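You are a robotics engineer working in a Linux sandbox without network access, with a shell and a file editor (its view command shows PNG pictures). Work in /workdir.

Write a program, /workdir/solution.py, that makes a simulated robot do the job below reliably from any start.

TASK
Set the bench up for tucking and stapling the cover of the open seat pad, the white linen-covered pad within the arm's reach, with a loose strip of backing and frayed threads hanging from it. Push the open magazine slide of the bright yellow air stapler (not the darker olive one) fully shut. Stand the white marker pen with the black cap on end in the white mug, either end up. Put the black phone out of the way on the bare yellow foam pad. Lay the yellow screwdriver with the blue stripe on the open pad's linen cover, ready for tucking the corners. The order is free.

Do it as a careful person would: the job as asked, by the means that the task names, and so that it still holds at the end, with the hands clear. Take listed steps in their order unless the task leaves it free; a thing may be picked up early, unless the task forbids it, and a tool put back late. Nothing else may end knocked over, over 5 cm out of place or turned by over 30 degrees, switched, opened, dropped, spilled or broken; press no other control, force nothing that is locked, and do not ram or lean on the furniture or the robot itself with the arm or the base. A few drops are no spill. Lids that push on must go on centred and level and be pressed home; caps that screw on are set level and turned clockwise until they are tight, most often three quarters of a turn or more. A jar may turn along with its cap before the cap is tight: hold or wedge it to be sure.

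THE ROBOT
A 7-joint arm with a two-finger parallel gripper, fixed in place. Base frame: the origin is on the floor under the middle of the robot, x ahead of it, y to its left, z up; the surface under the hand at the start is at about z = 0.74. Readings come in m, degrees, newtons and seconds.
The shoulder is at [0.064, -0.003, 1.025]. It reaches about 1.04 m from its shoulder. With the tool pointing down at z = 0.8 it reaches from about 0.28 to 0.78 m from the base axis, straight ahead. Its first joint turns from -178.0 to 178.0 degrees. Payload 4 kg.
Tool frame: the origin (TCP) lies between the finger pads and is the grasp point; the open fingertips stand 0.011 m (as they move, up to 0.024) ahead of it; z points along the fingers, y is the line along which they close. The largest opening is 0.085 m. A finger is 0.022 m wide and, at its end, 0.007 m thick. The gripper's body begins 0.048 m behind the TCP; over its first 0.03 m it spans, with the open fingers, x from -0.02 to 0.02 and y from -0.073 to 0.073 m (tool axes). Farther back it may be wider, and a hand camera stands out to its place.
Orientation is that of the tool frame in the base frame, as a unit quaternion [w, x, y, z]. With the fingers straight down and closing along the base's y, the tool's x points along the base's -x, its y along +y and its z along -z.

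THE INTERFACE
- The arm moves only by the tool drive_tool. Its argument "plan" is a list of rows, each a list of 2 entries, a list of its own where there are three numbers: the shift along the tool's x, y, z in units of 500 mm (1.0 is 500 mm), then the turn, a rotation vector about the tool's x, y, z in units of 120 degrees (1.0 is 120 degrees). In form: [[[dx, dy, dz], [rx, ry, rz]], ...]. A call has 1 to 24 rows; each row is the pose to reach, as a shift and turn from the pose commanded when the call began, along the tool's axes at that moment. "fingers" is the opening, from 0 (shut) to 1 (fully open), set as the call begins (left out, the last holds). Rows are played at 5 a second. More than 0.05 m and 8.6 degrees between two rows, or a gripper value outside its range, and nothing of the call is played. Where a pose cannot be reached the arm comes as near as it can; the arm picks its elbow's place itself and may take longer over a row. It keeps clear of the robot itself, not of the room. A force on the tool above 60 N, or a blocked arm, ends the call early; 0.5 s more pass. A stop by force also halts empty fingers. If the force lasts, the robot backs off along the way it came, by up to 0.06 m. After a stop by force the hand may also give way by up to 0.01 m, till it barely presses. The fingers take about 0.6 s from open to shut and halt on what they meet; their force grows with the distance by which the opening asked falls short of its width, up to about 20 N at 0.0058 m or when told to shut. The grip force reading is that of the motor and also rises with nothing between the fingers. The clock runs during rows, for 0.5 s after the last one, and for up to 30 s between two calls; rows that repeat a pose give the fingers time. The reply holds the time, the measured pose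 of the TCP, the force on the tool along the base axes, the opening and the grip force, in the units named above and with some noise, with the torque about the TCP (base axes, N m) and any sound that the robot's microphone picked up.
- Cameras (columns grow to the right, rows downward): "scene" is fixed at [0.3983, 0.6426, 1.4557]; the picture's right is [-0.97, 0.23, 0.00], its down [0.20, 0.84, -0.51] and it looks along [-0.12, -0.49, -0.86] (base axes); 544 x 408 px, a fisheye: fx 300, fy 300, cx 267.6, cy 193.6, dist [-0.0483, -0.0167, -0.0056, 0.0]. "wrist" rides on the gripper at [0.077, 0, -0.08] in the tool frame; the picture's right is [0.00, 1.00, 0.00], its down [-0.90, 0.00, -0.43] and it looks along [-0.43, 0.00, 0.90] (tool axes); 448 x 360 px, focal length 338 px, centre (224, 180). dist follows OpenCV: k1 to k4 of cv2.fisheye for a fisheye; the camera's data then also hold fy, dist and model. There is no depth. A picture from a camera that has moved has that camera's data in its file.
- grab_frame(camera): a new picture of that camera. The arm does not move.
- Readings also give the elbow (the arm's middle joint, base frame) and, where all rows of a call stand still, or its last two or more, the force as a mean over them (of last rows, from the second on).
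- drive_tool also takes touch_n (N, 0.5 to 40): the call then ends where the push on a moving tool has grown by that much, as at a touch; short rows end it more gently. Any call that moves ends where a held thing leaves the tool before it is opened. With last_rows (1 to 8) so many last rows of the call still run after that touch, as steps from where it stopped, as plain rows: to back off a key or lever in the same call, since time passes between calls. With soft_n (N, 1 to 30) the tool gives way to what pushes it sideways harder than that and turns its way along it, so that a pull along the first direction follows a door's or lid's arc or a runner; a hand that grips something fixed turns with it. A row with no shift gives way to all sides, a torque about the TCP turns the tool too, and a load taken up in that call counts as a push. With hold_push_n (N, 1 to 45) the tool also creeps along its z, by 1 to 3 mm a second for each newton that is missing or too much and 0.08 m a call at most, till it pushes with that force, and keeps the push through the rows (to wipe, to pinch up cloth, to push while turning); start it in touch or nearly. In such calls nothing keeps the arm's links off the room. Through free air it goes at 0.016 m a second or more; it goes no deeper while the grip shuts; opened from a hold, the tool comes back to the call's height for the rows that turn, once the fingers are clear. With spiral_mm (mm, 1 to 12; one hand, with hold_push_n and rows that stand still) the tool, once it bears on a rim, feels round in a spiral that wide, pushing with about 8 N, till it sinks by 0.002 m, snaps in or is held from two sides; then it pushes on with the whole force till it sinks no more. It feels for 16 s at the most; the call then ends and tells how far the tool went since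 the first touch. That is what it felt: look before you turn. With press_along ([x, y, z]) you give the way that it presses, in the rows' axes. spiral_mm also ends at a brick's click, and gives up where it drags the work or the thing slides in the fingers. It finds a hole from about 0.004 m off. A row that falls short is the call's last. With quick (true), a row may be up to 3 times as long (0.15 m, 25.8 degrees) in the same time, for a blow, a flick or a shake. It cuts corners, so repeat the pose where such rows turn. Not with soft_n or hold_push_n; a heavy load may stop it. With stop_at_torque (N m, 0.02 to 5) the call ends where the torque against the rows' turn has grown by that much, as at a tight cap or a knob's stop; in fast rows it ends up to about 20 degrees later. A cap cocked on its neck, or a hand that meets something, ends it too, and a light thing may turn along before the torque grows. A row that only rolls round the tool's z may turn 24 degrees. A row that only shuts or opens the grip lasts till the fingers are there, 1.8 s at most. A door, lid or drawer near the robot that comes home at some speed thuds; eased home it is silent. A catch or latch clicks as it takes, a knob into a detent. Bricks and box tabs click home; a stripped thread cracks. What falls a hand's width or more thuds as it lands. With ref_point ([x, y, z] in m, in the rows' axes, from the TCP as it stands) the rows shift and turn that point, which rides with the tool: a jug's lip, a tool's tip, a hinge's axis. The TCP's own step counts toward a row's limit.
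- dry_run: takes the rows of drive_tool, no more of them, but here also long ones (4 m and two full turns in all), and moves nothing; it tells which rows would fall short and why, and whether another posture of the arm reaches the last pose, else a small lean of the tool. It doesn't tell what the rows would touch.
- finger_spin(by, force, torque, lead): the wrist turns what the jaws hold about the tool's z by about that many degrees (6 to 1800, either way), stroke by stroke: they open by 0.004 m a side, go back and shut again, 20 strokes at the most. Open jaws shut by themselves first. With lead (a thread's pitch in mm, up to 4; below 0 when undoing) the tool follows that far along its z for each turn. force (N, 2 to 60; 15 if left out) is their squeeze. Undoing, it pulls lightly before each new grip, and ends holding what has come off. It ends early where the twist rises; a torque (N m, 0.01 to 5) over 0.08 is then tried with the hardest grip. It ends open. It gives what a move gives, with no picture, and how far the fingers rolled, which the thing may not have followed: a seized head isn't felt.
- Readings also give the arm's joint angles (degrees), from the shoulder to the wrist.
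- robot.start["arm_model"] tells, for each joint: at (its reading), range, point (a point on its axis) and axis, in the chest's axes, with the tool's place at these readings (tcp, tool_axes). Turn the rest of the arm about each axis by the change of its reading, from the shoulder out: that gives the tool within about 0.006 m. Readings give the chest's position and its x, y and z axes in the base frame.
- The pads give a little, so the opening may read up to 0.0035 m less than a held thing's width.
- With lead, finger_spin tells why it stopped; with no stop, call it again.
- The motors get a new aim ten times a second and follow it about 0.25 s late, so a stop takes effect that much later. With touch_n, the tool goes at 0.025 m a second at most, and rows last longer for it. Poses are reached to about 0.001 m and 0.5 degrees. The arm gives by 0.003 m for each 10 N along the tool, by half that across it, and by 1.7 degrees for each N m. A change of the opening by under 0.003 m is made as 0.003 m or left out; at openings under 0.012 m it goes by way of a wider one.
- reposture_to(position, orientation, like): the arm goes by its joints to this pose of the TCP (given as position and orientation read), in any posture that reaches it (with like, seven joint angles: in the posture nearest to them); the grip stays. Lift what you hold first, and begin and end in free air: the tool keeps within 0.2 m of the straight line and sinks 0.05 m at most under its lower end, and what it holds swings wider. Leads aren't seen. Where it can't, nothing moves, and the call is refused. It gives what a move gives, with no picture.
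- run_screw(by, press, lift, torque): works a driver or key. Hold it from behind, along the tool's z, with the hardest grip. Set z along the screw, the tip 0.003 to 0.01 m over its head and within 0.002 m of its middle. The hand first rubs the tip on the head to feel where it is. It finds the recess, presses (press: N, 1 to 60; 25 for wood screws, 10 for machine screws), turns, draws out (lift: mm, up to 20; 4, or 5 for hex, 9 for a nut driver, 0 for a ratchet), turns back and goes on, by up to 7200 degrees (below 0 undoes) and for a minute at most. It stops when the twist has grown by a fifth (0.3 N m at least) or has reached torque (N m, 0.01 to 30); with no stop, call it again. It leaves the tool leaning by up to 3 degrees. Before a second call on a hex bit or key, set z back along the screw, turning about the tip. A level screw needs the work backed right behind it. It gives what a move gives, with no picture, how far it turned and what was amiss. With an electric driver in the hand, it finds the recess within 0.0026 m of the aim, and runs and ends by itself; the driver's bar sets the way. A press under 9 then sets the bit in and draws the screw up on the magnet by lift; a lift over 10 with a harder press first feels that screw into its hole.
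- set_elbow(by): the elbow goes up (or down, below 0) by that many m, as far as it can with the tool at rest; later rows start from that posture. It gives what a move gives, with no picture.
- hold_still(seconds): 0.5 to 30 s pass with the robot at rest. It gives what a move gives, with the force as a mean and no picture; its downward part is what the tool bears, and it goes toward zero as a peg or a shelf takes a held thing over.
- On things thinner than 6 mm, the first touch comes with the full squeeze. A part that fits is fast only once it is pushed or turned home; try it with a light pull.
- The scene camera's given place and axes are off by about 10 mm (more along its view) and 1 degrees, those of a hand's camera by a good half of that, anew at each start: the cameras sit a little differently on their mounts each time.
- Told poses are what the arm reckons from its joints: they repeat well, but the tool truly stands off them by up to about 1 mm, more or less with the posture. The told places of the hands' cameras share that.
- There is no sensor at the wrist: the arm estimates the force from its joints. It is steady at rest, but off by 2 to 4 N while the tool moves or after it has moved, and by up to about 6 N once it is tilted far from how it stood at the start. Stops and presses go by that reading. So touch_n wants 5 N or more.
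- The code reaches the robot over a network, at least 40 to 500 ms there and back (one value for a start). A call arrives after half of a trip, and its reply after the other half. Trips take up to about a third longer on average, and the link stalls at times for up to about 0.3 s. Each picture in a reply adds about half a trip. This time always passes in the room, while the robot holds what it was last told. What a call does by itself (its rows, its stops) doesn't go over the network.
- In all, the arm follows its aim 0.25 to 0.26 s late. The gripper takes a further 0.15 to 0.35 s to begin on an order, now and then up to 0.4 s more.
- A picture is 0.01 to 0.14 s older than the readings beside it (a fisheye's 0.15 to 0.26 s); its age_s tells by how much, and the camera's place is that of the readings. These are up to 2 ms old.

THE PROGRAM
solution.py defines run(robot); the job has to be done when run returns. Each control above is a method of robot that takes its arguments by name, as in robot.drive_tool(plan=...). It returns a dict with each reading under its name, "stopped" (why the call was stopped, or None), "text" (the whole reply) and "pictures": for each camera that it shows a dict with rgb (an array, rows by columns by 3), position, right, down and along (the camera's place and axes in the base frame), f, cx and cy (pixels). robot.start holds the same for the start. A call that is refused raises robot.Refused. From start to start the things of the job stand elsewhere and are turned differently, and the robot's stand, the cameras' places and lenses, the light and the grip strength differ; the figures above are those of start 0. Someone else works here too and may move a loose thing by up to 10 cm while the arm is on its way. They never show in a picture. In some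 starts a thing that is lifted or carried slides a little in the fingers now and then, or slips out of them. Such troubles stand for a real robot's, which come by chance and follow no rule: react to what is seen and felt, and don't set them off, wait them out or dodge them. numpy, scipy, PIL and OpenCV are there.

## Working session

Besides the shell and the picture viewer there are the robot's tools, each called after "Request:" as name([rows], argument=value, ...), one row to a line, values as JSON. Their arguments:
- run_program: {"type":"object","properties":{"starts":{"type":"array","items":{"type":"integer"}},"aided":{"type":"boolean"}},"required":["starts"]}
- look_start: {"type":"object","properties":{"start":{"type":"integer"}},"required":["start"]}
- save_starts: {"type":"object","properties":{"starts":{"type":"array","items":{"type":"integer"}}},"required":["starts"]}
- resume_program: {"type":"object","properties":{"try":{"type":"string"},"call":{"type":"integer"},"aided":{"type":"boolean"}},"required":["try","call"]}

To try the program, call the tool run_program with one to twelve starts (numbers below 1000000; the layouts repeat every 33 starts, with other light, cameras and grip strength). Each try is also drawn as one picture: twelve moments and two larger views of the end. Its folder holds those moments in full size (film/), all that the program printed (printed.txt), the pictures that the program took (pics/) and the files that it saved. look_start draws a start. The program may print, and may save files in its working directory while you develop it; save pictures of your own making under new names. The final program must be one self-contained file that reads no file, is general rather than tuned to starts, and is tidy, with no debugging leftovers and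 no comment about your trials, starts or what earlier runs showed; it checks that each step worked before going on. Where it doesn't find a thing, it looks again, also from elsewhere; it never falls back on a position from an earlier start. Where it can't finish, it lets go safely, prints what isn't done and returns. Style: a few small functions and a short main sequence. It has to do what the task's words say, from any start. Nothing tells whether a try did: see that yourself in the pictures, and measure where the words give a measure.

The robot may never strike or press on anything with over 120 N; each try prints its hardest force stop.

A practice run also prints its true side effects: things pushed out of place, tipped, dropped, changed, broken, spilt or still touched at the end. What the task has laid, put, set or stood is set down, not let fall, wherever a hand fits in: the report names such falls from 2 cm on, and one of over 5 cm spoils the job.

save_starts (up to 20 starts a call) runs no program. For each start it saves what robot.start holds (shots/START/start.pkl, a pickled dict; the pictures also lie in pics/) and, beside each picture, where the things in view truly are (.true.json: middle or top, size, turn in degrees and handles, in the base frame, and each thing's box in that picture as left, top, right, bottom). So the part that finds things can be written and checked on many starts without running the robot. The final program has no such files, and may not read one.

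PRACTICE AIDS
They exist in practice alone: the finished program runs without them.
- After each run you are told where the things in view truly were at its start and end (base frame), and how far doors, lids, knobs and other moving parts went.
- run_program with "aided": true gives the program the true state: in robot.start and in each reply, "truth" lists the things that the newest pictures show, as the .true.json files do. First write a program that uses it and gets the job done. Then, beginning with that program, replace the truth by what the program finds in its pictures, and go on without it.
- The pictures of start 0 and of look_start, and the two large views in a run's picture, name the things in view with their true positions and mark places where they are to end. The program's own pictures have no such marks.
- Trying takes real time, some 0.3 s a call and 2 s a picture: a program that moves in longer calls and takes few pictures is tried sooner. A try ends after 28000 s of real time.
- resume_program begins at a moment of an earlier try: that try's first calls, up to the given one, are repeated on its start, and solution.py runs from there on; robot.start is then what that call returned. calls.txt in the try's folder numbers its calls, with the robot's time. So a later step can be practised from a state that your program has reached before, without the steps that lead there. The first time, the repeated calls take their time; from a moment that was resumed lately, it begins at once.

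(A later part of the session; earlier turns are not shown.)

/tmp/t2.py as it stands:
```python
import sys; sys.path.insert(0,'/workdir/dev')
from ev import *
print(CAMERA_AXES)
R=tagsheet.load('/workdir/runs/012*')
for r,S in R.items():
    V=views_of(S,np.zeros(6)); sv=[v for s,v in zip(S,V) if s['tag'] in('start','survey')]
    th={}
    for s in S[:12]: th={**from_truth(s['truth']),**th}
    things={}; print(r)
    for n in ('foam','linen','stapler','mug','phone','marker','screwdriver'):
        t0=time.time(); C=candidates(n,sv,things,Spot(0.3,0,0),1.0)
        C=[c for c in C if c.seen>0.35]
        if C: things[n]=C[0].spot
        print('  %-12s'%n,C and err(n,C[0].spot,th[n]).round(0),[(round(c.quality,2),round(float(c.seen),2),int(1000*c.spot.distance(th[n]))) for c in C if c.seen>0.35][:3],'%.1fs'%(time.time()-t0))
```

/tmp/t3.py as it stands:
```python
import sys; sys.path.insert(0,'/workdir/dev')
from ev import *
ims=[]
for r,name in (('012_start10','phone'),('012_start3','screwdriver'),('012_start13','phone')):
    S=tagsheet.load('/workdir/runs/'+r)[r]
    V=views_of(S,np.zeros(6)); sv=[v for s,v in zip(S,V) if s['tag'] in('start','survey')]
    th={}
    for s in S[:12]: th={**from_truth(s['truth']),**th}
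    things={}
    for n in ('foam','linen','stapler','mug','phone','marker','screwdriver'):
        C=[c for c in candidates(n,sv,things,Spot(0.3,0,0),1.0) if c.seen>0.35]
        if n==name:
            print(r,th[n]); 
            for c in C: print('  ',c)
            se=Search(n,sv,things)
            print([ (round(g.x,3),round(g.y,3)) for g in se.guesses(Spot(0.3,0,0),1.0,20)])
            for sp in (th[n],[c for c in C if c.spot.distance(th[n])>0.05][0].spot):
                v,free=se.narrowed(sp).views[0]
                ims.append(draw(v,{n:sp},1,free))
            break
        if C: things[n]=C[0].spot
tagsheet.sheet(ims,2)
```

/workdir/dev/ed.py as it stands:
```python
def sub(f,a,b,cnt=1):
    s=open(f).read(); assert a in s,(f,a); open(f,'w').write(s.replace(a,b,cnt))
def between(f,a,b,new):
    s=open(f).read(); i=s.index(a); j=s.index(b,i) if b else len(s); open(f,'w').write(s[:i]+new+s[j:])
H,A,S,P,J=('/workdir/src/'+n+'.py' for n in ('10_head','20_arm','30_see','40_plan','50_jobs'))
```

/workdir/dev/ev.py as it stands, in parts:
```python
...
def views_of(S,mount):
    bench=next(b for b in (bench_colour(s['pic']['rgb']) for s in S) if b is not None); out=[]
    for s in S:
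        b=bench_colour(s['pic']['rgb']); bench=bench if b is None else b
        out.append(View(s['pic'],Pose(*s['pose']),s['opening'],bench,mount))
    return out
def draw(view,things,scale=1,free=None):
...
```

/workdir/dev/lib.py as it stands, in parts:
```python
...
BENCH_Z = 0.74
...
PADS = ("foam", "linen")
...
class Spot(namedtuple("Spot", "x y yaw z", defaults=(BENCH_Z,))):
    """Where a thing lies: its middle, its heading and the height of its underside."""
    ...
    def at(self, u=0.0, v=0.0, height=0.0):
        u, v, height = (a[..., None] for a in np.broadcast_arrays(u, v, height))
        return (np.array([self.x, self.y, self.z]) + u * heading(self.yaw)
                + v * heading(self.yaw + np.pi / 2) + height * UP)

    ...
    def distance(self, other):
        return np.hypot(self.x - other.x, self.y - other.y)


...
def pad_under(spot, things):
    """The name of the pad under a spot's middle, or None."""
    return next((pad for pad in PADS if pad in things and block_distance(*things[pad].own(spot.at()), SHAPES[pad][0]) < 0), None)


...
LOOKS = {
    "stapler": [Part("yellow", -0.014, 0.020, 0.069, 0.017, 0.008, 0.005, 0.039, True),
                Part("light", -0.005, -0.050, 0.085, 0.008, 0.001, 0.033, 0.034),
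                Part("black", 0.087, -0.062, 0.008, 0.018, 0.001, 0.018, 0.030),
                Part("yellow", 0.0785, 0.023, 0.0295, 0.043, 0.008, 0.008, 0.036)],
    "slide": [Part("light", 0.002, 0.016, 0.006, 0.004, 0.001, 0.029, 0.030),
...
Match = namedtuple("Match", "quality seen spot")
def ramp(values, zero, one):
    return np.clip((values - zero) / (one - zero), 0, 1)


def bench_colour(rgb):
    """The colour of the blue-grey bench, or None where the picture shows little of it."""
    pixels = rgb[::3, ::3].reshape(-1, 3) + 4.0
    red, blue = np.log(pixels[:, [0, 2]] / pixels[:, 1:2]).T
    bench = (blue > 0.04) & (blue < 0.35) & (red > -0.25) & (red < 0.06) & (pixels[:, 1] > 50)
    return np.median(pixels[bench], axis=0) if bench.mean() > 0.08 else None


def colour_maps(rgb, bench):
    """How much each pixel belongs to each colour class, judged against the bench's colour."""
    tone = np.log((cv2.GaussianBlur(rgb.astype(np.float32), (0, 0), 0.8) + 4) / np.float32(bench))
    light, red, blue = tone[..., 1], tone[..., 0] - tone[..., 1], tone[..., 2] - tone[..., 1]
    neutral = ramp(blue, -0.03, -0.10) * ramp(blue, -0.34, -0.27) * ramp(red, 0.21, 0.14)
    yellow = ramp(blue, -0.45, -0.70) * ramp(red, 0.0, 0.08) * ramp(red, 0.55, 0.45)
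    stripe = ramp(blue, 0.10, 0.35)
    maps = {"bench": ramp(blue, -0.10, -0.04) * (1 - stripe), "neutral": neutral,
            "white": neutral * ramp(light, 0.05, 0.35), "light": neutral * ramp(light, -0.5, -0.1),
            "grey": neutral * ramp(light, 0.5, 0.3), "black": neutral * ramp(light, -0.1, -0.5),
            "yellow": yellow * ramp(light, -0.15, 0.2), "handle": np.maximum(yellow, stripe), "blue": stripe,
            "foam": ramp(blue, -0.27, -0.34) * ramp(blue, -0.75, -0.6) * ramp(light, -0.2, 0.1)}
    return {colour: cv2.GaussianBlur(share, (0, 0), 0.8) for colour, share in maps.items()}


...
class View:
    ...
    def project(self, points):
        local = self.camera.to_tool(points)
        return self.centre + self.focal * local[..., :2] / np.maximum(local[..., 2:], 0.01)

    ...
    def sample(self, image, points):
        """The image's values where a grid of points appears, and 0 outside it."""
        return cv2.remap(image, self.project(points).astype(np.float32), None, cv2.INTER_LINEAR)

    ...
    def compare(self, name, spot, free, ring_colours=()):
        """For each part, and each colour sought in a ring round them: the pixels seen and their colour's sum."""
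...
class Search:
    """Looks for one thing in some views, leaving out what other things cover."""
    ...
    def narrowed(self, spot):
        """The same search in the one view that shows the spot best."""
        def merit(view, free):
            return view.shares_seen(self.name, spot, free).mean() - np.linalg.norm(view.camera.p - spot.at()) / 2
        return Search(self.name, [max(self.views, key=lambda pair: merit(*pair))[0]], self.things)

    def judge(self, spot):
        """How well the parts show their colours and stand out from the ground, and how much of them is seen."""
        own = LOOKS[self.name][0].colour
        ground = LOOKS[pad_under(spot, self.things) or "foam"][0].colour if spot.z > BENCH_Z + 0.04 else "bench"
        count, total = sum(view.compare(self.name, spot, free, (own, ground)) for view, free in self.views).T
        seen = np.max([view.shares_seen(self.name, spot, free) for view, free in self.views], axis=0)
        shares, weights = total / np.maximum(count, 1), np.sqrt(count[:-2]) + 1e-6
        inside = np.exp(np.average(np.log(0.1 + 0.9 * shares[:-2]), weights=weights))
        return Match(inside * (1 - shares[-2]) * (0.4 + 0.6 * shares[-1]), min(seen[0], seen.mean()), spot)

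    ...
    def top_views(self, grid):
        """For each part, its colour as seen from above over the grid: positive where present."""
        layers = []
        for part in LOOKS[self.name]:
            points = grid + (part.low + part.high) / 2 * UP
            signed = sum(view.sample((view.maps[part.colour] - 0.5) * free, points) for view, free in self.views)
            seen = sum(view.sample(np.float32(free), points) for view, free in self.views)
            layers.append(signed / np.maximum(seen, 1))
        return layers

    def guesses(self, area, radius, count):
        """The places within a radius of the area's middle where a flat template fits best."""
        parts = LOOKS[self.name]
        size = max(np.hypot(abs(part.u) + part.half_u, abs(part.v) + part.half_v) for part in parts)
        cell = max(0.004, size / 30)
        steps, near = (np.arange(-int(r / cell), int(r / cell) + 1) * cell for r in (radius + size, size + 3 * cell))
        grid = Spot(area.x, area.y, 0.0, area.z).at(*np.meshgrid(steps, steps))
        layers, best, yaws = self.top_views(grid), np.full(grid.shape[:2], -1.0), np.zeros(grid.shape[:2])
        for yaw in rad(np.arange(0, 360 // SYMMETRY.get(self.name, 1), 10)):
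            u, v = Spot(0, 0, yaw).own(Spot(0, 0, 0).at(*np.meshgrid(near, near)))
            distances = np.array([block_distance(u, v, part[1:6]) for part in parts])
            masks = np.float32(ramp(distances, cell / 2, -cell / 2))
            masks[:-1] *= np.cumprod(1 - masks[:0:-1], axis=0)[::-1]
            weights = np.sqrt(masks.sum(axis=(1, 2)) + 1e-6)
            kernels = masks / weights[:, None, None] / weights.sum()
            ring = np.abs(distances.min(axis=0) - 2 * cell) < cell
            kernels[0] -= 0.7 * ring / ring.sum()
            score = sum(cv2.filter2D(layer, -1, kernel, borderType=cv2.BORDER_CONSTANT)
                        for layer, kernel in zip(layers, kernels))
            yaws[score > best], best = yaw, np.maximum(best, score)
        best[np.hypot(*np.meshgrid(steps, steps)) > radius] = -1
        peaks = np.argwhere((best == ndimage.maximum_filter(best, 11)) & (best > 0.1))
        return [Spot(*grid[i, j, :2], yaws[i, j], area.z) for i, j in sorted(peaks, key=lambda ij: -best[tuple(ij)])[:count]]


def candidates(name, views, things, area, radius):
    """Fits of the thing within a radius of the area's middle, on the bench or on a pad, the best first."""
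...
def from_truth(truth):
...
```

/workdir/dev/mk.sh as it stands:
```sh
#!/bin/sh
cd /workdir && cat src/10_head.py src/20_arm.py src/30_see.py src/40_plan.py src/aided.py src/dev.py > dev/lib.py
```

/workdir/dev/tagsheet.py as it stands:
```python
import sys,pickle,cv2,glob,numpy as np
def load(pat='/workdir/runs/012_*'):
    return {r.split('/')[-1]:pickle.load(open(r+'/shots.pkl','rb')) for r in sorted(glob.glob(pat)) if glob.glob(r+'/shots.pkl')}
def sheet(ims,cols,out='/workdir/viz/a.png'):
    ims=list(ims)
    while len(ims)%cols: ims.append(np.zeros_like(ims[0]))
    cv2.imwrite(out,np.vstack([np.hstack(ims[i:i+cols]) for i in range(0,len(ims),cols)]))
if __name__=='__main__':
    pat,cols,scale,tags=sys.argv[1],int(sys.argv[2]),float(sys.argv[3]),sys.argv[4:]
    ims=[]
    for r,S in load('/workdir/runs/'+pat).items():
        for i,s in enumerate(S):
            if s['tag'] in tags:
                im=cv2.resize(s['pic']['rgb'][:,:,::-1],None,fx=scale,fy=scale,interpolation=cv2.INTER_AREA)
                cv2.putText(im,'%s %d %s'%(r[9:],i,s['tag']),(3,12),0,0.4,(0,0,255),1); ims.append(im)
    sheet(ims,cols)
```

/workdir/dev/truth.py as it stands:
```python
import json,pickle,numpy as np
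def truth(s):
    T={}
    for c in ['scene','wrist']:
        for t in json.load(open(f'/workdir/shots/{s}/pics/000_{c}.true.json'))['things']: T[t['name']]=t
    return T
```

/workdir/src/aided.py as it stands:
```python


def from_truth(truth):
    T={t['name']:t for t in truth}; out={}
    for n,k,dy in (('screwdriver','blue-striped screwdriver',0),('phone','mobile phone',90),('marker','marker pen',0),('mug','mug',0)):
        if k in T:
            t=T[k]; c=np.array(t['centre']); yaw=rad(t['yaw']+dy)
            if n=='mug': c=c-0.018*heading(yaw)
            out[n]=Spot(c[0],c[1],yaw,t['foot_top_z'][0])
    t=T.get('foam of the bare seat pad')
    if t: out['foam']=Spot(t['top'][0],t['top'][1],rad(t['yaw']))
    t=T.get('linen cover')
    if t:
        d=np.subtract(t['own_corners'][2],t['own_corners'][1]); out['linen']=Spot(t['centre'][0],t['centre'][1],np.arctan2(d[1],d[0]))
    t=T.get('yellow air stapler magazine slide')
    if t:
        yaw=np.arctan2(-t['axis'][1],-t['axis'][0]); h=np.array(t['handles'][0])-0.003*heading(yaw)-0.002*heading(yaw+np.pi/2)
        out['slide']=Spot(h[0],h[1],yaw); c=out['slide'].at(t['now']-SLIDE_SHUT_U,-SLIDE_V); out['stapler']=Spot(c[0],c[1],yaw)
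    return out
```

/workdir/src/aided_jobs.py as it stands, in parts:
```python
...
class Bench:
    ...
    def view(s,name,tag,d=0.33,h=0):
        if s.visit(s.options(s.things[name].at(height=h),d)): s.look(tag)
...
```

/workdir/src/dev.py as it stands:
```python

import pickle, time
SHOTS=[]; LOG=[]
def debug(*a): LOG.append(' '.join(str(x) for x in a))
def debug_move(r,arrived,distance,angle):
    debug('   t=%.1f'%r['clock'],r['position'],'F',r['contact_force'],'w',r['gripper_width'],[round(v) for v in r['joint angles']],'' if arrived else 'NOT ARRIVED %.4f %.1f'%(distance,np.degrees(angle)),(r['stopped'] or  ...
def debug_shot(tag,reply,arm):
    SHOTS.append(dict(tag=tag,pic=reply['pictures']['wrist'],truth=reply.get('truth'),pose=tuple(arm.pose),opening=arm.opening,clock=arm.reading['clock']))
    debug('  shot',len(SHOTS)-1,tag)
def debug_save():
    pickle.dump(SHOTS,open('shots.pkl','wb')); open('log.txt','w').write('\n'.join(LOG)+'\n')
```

View /workdir/viz/a.png

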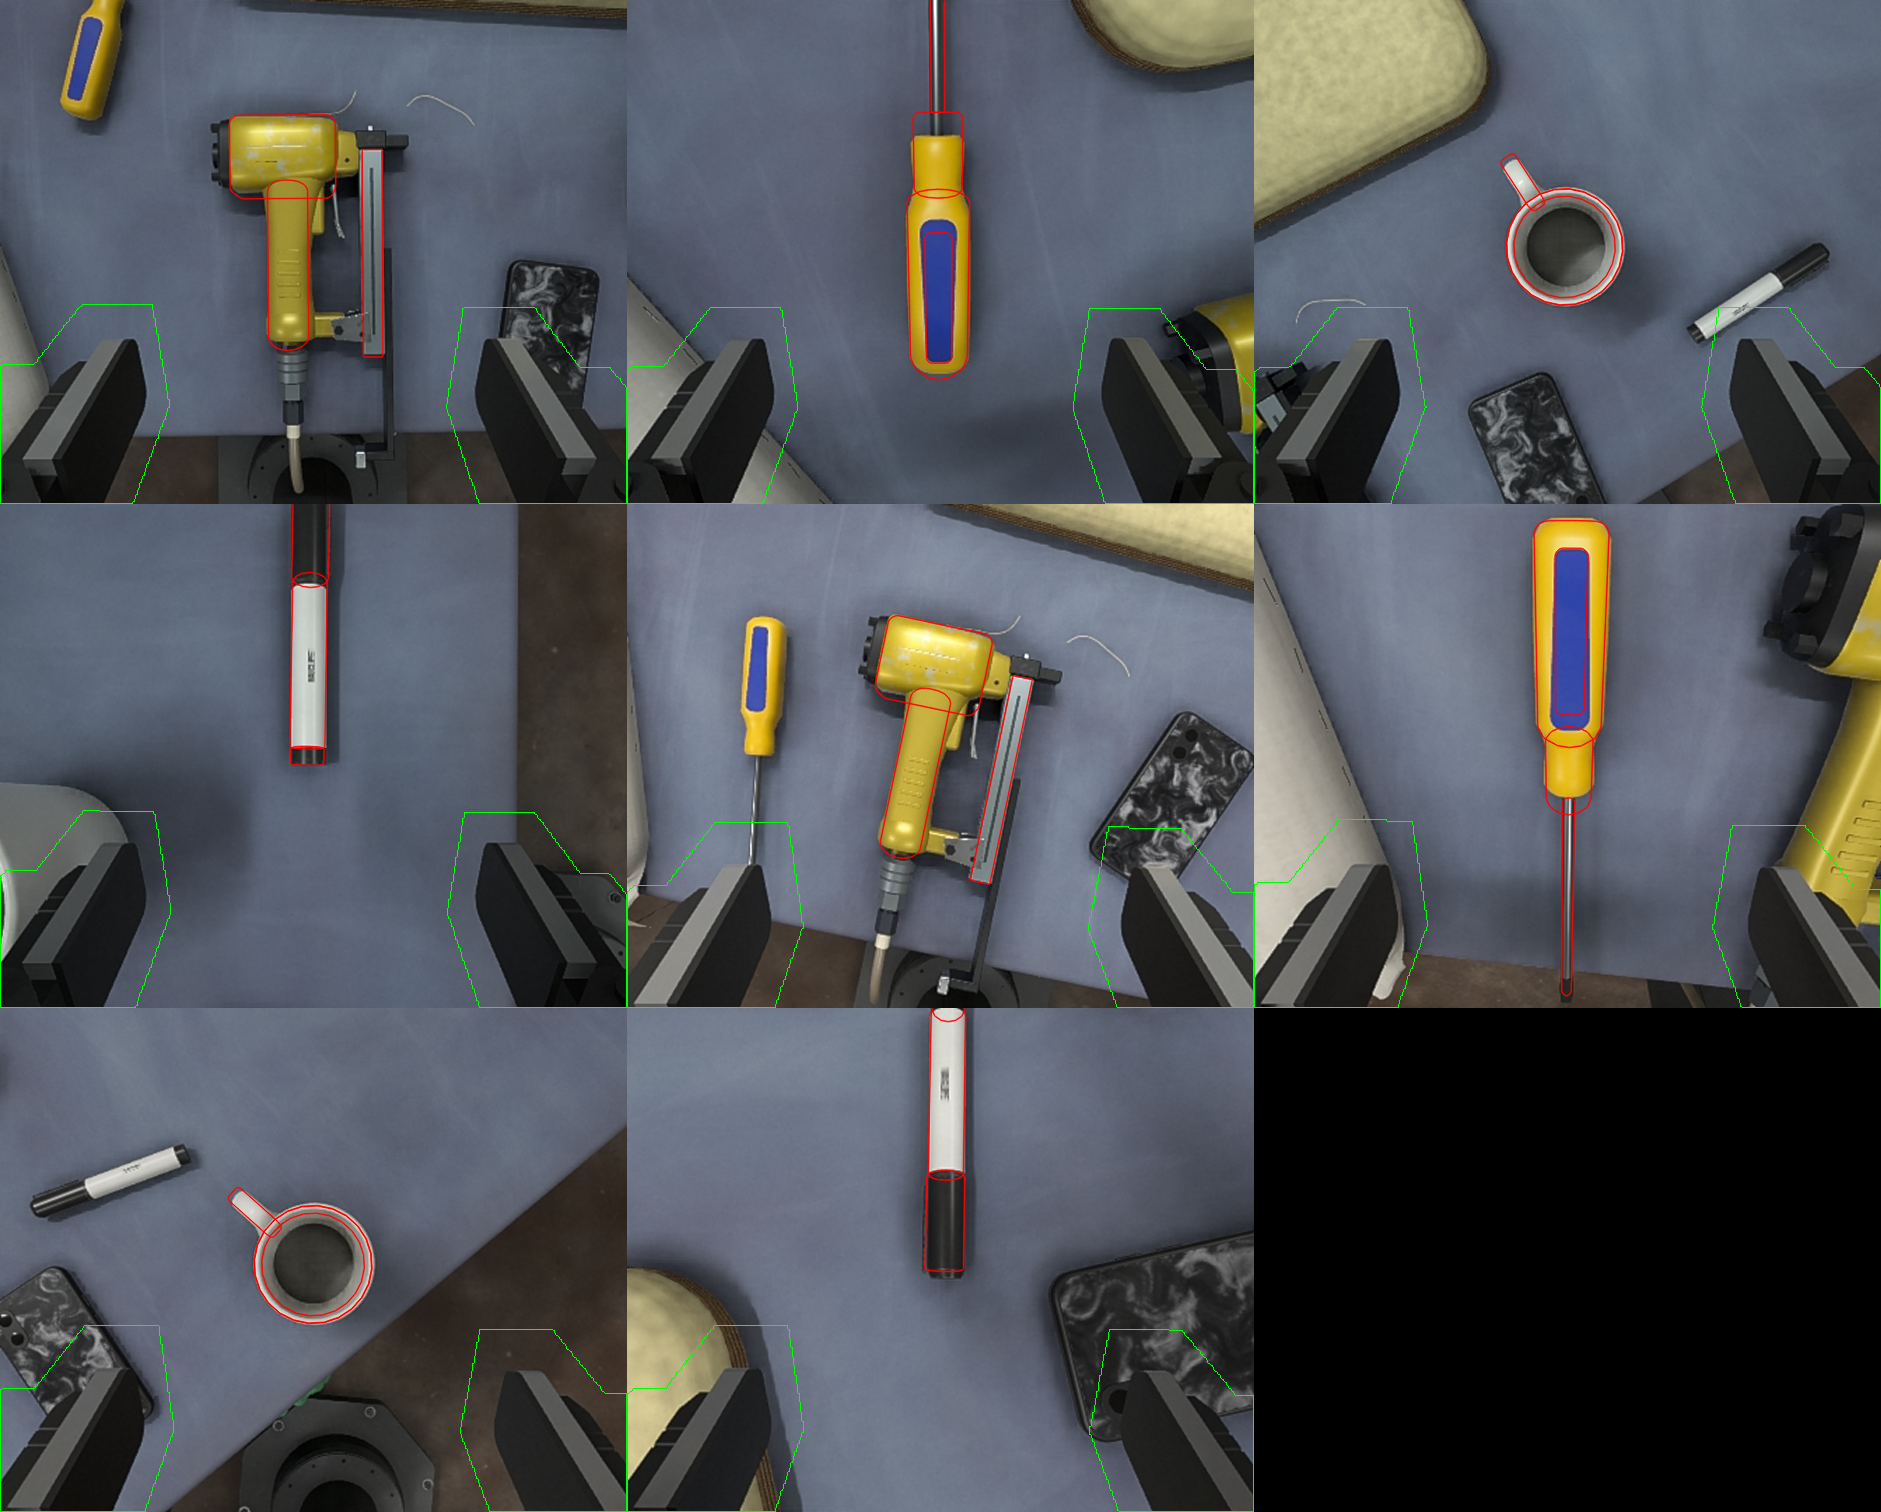

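```bash
cd /workdir && sed -i 's/for sp in (th\[n\],.*/for sp in (th[n],[g for g in se.guesses(Spot(0.3,0,0),1.0,20) if g.distance(th[n])>0.05][0]):/' /tmp/t3.py && python3 /tmp/t3.py >/dev/null; python3 - <<'EOF'
import sys; sys.path.insert(0,'/workdir/dev')
from ev import *
from truth import truth
R={}
for s in range(33):
    th=from_truth(truth(s).values())
    for n,sp in th.items(): R.setdefault(n,[]).append((np.hypot(sp.x-0.064,sp.y),np.degrees(np.arctan2(sp.y,sp.x-0.064))))
for n,v in R.items(): v=np.array(v); print(n,v.min(0),v.max(0))
print({k:(np.round(t.get('centre',t.get('top')),2)) for k,t in truth(0).items()})
EOF
```

```text
screwdriver [  0.43 -26.65] [ 0.85 72.98]
phone [  0.39 -64.33] [ 0.7  30.31]
marker [  0.43 -72.07] [ 0.86 25.62]
mug [  0.5  -87.28] [ 0.88 18.72]
foam [  0.92 -50.54] [ 1.03 41.71]
linen [0.45 1.66] [ 0.94 96.58]
slide [  0.3  -55.48] [ 0.44 50.99]
stapler [  0.48 -40.18] [ 0.61 54.91]
{'yellow air stapler magazine slide': array([0.32, 0.3 , 0.76]), 'mobile phone': array([0.55, 0.17, 0.74]), 'foam of the bare seat pad': array([0.76, 0.62, 0.8 ]), 'marker pen': array([0.66, 0.02, 0.75]), 'mug': array([0.78, 0.07, 0.79]), 'blue-striped screwdriver': array([0.42, 0.53, 0.76]), 'linen cover': array([-0.02,  0.75,  0.78]), 'yellow air stapler hose coupler': array([0.25, 0.34, 0.76]), 'yellow air stapler trigger': array([0.39, 0.42, 0.76]), 'yellow air stapler': array([0.36, 0.42, 0.76])}
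```

View /workdir/viz/a.png

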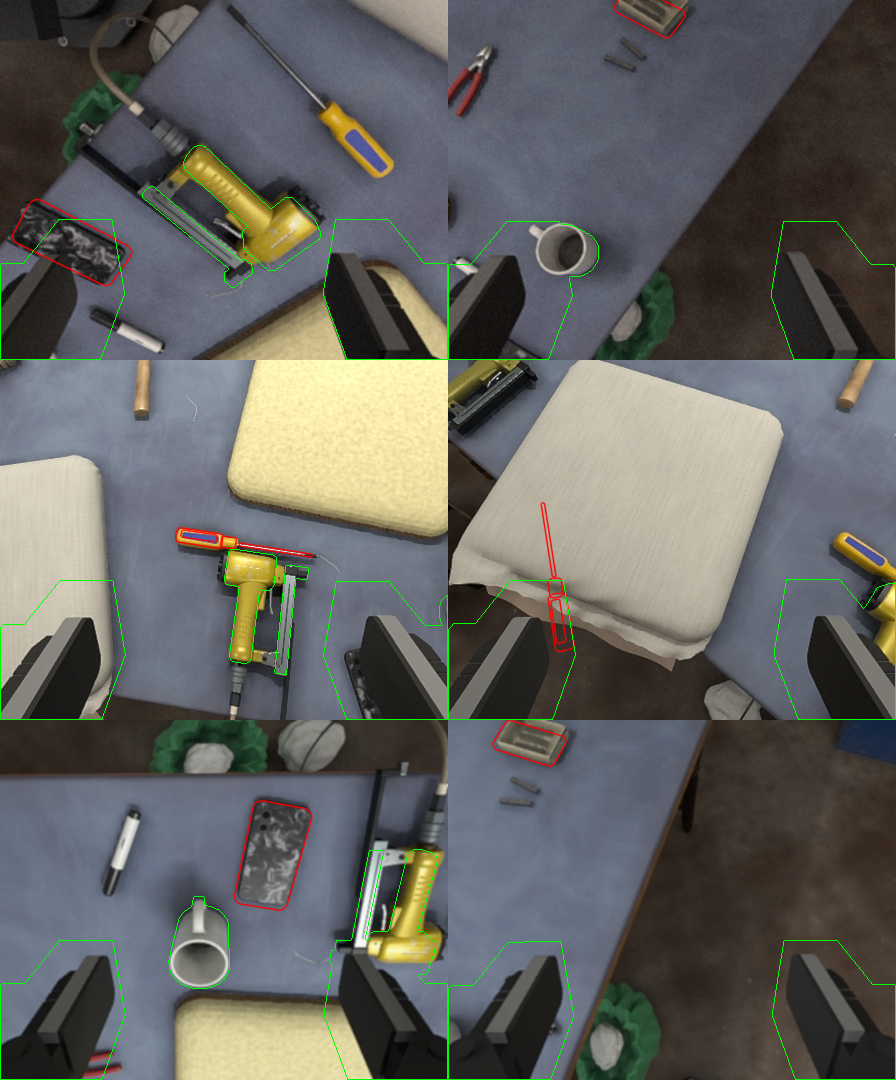

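```bash
cd /workdir && python3 - <<'EOF'
import sys; sys.path.insert(0,'dev')
from ed import *
sub(S,'''            signed = sum(view.sample((view.maps[part.colour] - 0.5) * free, points) for view, free in self.views)
            seen = sum(view.sample(np.float32(free), points) for view, free in self.views)
            layers.append(signed / np.maximum(seen, 1))''','''            total = sum(view.sample(view.maps[part.colour] * free, points) for view, free in self.views)
            seen = sum(view.sample(np.float32(free), points) for view, free in self.views)
            layers.append((total + 0.25 * np.maximum(1 - seen, 0)) / np.maximum(seen, 1))''')
sub(S,'"""For each part, its colour as seen from above over the grid: positive where present."""','"""For each part, the share of its colour over the grid as seen from above."""')
sub(S,'(best > 0.1))','(best > 0.25))')
sub(S,'''        ground = LOOKS[pad_under(spot, self.things) or "foam"][0].colour if spot.z > BENCH_Z + 0.04 else "bench"
''','''        ground = LOOKS[pad_under(spot, self.things) or "foam"][0].colour if spot.z > BENCH_Z + 0.04 else "bench"
''')
sub(S,'''        return Match(inside * (1 - shares[-2]) * (0.4 + 0.6 * shares[-1]), min(seen[0], seen.mean()), spot)''',
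'''        around = (1 - shares[-2]) * (1 if self.name in PADS else 0.4 + 0.6 * shares[-1])
        return Match(inside * around, min(seen[0], seen.mean()), spot)''')
EOF
sed -i 's/Spot(0.3,0,0),1.0)/Spot(0.064,0,0),1.15 if n in PADS else 0.97)/' /tmp/t2.py; dev/mk.sh; python3 /tmp/t2.py | tail -n +4 | sed 's/np.float64//g'
```

```text
012_start10
  foam         [-13.   6.   1.] [((0.89), 0.7, 14)] 0.1s
  linen        [9. 3. 1.] [((0.85), 0.69, 9)] 0.1s
  stapler      [-2. -7. -1.] [((0.48), 1.0, 7), ((0.1), 0.5, 440)] 2.2s
  mug          [ 8.  4. -1.] [((0.78), 0.98, 9)] 2.8s
  phone        [ 7. 10. -1.] [((0.67), 0.75, 11), ((0.36), 0.5, 363), ((0.23), 0.75, 526)] 0.6s
  marker       [-9. -3.  1.] [((0.61), 1.0, 9), ((0.31), 0.48, 472), ((0.22), 1.0, 412)] 2.8s
  screwdriver  [5. 5. 0.] [((0.76), 1.0, 6), ((0.37), 1.0, 160)] 2.9s
012_start11
  foam         [ 2.  2. -0.] [((0.91), 0.5, 2)] 0.1s
  linen        [11.  3. -0.] [((0.86), 0.5, 11)] 0.1s
  stapler      [ 5. -1. -3.] [((0.43), 1.0, 5), ((0.29), 1.0, 907), ((0.2), 0.93, 121)] 2.5s
  mug          [-0.  5.  1.] [((0.77), 1.0, 4), ((0.76), 1.0, 4), ((0.28), 0.83, 154)] 2.6s
  phone        [-6.  0. -2.] [((0.93), 0.75, 6), ((0.35), 0.75, 691), ((0.34), 1.0, 757)] 0.9s
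  marker       [ 2. -4. -1.] [((0.6), 1.0, 4), ((0.44), 1.0, 36), ((0.25), 1.0, 1285)] 2.3s
  screwdriver  [2. 5. 1.] [((0.7), 0.96, 5), ((0.44), 0.98, 160), ((0.23), 1.0, 842)] 3.3s
012_start12
  foam         [-3.  7.  0.] [((0.96), 0.53, 7)] 0.1s
  linen        [12.  3. -1.] [((0.82), 1.0, 12)] 0.2s
  stapler      [ 8.  0. -0.] [((0.6), 1.0, 8), ((0.23), 1.0, 119), ((0.22), 0.88, 138)] 2.2s
  mug          [ 5. -3. -1.] [((0.89), 1.0, 6), ((0.18), 0.92, 204), ((0.14), 1.0, 167)] 2.3s
  phone        [-5.  3.  3.] [((0.84), 0.75, 5), ((0.37), 1.0, 707), ((0.36), 1.0, 625)] 0.5s
  marker       [ 3.  8. -2.] [((0.72), 1.0, 8), ((0.44), 1.0, 34), ((0.23), 0.52, 707)] 2.3s
  screwdriver  [-4. -0.  1.] [((0.74), 1.0, 4), ((0.4), 1.0, 163), ((0.19), 1.0, 822)] 2.9s
012_start13
  foam         [ 1.  3. -1.] [((0.85), 0.54, 3)] 0.1s
  linen        [-2. -3.  0.] [((0.6), 1.0, 3)] 0.1s
  stapler      [ 8. -7. -0.] [((0.59), 1.0, 10), ((0.24), 1.0, 118)] 2.2s
  mug          [ 8. -5.  1.] [((0.9), 1.0, 9), ((0.17), 0.65, 307)] 2.4s
  phone        [ 3. -1. -0.] [((0.89), 1.0, 2), ((0.37), 1.0, 618), ((0.33), 1.0, 521)] 0.5s
  marker       [-4.  6. -1.] [((0.64), 1.0, 7), ((0.15), 1.0, 719), ((0.13), 1.0, 1074)] 2.4s
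  screwdriver  [-10.  -2.   0.] [((0.64), 0.88, 10), ((0.35), 1.0, 166), ((0.31), 1.0, 543)] 3.0s
012_start14
  foam         [-7.  3. -0.] [((0.93), 0.51, 7)] 0.1s
  linen        [-23.   4.  -0.] [((0.67), 0.75, 23)] 0.1s
  stapler      [-0.  4. -1.] [((0.55), 1.0, 4), ((0.23), 1.0, 111), ((0.23), 1.0, 54)] 2.3s
  mug          [ 2.  2. -2.] [((0.84), 1.0, 3), ((0.17), 1.0, 588)] 2.2s
  phone        [-1.  0. -0.] [((0.94), 1.0, 1), ((0.5), 1.0, 769), ((0.35), 1.0, 786)] 0.6s
  marker       [-1. -2. -1.] [((0.81), 1.0, 2), ((0.21), 1.0, 89), ((0.15), 1.0, 350)] 2.3s
  screwdriver  [ 1. -3. -0.] [((0.63), 1.0, 2), ((0.38), 1.0, 152), ((0.25), 1.0, 1492)] 3.6s
012_start3
  foam         [ 0. -1.  0.] [((0.94), 0.46, 1)] 0.1s
  linen        [17. -3. -1.] [((0.89), 0.88, 16)] 0.3s
  stapler      [-1. -7.  0.] [((0.56), 1.0, 7), ((0.11), 0.38, 516), ((0.11), 0.5, 551)] 2.3s
  mug          [-2. -5.  0.] [((0.86), 1.0, 5), ((0.06), 1.0, 1002), ((0.0), 0.94, 746)] 2.4s
  phone        [-9. -1.  1.] [((0.85), 1.0, 8), ((0.19), 0.75, 614), ((0.07), 0.75, 424)] 0.6s
  marker       [-6. -5. -1.] [((0.66), 1.0, 7), ((0.16), 0.97, 496), ((0.15), 1.0, 484)] 2.2s
  screwdriver  [ 3. -2.  1.] [((0.69), 0.98, 3), ((0.38), 0.94, 150)] 3.0s
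012_start4
  foam         [-4. -5. -0.] [((0.93), 0.5, 6)] 0.1s
  linen        [-17.  -1.   2.] [((0.63), 0.98, 17)] 0.1s
  stapler      [-5.  2. -0.] [((0.54), 1.0, 5), ((0.21), 1.0, 110), ((0.2), 0.94, 52)] 2.2s
  mug          [-5. -7.  3.] [((0.85), 1.0, 8)] 2.3s
  phone        [-5. -0.  1.] [((0.9), 1.0, 4), ((0.36), 1.0, 780), ((0.35), 1.0, 711)] 0.5s
  marker       [-6. -1. -2.] [((0.68), 1.0, 6), ((0.17), 1.0, 730), ((0.17), 1.0, 727)] 2.2s
  screwdriver  [-3. -7.  0.] [((0.69), 0.97, 7), ((0.38), 0.88, 157), ((0.2), 0.95, 896)] 2.9s
012_start6
  foam         [-1. -3. -1.] [((0.9), 0.5, 2)] 0.2s
  linen        [-6. -3. -1.] [((0.69), 0.75, 6)] 0.2s
  stapler      [-2. -4. -0.] [((0.58), 1.0, 4), ((0.4), 1.0, 902), ((0.2), 1.0, 119)] 2.9s
  mug          [-2. -3. -1.] [((0.88), 1.0, 3), ((0.16), 1.0, 310)] 2.6s
  phone        [-5.  4.  1.] [((0.89), 1.0, 6), ((0.36), 1.0, 707), ((0.35), 1.0, 638)] 0.5s
  marker       [3. 2. 1.] [((0.65), 1.0, 3), ((0.42), 0.95, 36), ((0.18), 1.0, 749)] 2.5s
  screwdriver  [-6. -4.  1.] [((0.68), 1.0, 7), ((0.38), 1.0, 153), ((0.22), 1.0, 755)] 2.9s
012_start7
  foam         [-5.  2.  0.] [((0.9), 0.64, 5)] 0.1s
  linen        [ 7.  5. -1.] [((0.96), 0.5, 8)] 0.1s
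  stapler      [-2. -1. -1.] [((0.48), 1.0, 2), ((0.34), 1.0, 916)] 2.1s
  mug          [-4. -6.  0.] [((0.92), 1.0, 6), ((0.83), 0.83, 4)] 2.4s
  phone        [5. 1. 1.] [((0.89), 1.0, 5), ((0.38), 0.74, 702), ((0.32), 1.0, 1119)] 0.6s
  marker       [ 2. -2. -1.] [((0.74), 1.0, 2), ((0.3), 0.45, 418), ((0.25), 1.0, 1308)] 2.3s
  screwdriver  [-2. -3.  1.] [((0.73), 1.0, 3), ((0.4), 1.0, 155), ((0.21), 1.0, 731)] 2.8s
012_start8
  foam         [-0. -1. -0.] [((0.96), 0.65, 1)] 0.1s
  linen        [ 9. -4. -0.] [((0.81), 0.75, 9)] 0.1s
  stapler      [-2. -1. -1.] [((0.59), 1.0, 2), ((0.23), 1.0, 111), ((0.17), 1.0, 254)] 2.3s
  mug          [-3.  2. -3.] [((0.81), 0.79, 3), ((0.0), 1.0, 1027)] 2.4s
  phone        [-3. -1.  0.] [((0.92), 1.0, 2), ((0.26), 0.5, 383), ((0.19), 0.75, 401)] 0.5s
  marker       [-3.  4. -0.] [((0.7), 1.0, 4), ((0.44), 1.0, 40), ((0.13), 1.0, 679)] 2.2s
  screwdriver  [ 1.  3. -1.] [((0.67), 1.0, 3), ((0.39), 1.0, 153), ((0.19), 1.0, 121)] 2.9s
```

```bash
cd /workdir && cat > /tmp/t4.py <<'EOF'
import sys; sys.path.insert(0,'/workdir/dev')
from ev import *
R=tagsheet.load('/workdir/runs/012*')
ims=[]
for r,S in R.items():
    V=views_of(S,np.zeros(6)); sv=[v for s,v in zip(S,V) if s['tag'] in('start','survey')]
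    th={}
    for s in S[:12]: th={**from_truth(s['truth']),**th}
    C=candidates('stapler',sv,{},Spot(0.064,0,0),0.97)
    for c in C:
        d=c.spot.distance(th['stapler'])
        if d<0.02 or (d>0.8 and c.quality>0.15):
            se=Search('stapler',sv,{}).narrowed(c.spot); v,free=se.views[0]
            cnt,tot=v.compare('stapler',c.spot,free,('yellow','bench')).T
            px=v.project(c.spot.at(0.0785,0.023,0.036)); patch=v.rgb[int(px[1])-5:int(px[1])+6,int(px[0])-5:int(px[0])+6].reshape(-1,3)
            b=bench_colour(v.rgb); t=np.log((np.median(patch,0)+4)/(b if b is not None else 1))
            print(r,'%.2f %.2f'%(d,c.quality),tot/np.maximum(cnt,1),'light %.2f red %.2f blue %.2f'%(t[1],t[0]-t[1],t[2]-t[1]),'r=%.2f'%np.hypot(c.spot.x-0.064,c.spot.y))
            if d>0.8 or r[-1] in '17': ims.append(draw(v,{'stapler':c.spot}))
tagsheet.sheet(ims,3)
EOF
python3 /tmp/t4.py
```

```text
012_start10 0.01 0.48 [0.88 0.91 0.42 0.67 0.08 0.47] light 0.45 red 0.16 blue -0.83 r=0.50
012_start11 0.01 0.43 [0.77 0.56 0.38 0.62 0.05 0.5 ] light 0.28 red 0.20 blue -0.99 r=0.58
012_start11 0.91 0.29 [0.27 0.43 0.51 0.33 0.   0.5 ] light -0.03 red 0.12 blue -0.88 r=0.90
012_start12 0.01 0.60 [0.85 0.93 0.62 0.83 0.09 0.64] light 0.48 red 0.17 blue -0.97 r=0.49
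012_start13 0.01 0.59 [0.81 0.95 0.54 0.78 0.09 0.65] light 0.47 red 0.17 blue -0.86 r=0.49
012_start14 0.00 0.55 [0.83 0.96 0.41 0.79 0.09 0.58] light 0.55 red 0.16 blue -0.71 r=0.61
012_start3 0.01 0.56 [0.84 0.94 0.57 0.81 0.09 0.56] light 0.48 red 0.17 blue -0.85 r=0.55
012_start4 0.01 0.54 [0.83 0.96 0.54 0.77 0.1  0.57] light 0.51 red 0.15 blue -0.84 r=0.53
012_start6 0.00 0.58 [0.83 0.96 0.54 0.79 0.09 0.63] light 0.52 red 0.17 blue -0.86 r=0.53
012_start6 0.90 0.40 [0.43 0.68 0.44 0.45 0.   0.58] light 0.08 red 0.13 blue -0.79 r=0.97
012_start7 0.00 0.48 [0.77 0.99 0.31 0.64 0.07 0.54] light 0.63 red 0.07 blue -0.35 r=0.51
012_start7 0.92 0.34 [0.33 0.52 0.62 0.4  0.01 0.53] light 0.01 red 0.13 blue -0.94 r=0.91
012_start8 0.00 0.59 [0.82 0.93 0.58 0.8  0.09 0.64] light 0.43 red 0.18 blue -0.98 r=0.51
```

View /workdir/viz/a.png

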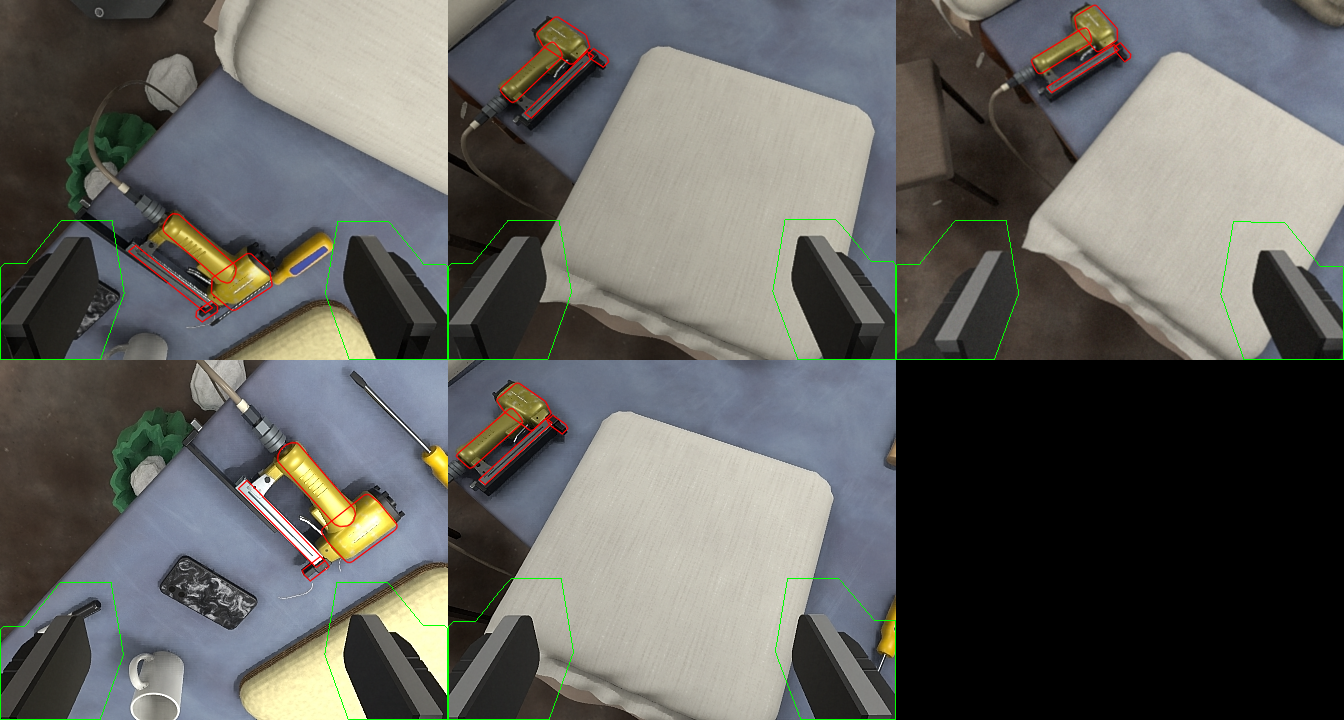

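```bash
cd /workdir && python3 - <<'EOF'
import sys; sys.path.insert(0,'dev')
from ed import *
sub(S,'yellow * ramp(light, -0.15, 0.2)','yellow * ramp(light, -0.02, 0.28)')
EOF
dev/mk.sh; python3 /tmp/t4.py | cut -c1-60; python3 dev/tagsheet.py '012_start[467]' 3 0.9 'held in marker' 'held down marker' 'after marker'
```

```text
012_start10 0.01 0.47 [0.83 0.88 0.43 0.62 0.06 0.47] light 
012_start11 0.00 0.44 [0.61 0.68 0.39 0.54 0.04 0.57] light 
012_start12 0.01 0.58 [0.78 0.94 0.61 0.78 0.08 0.62] light 
012_start13 0.01 0.56 [0.73 0.95 0.51 0.72 0.07 0.64] light 
012_start14 0.00 0.53 [0.74 0.97 0.42 0.74 0.07 0.58] light 
012_start3 0.01 0.52 [0.74 0.94 0.58 0.74 0.08 0.53] light 0
012_start4 0.00 0.52 [0.74 0.96 0.53 0.71 0.09 0.55] light 0
012_start6 0.00 0.57 [0.72 0.96 0.55 0.74 0.07 0.63] light 0
012_start6 0.90 0.31 [0.23 0.68 0.43 0.27 0.   0.58] light 0
012_start7 0.00 0.46 [0.73 0.99 0.3  0.59 0.06 0.52] light 0
012_start8 0.00 0.56 [0.7  0.92 0.59 0.73 0.07 0.64] light 0
```

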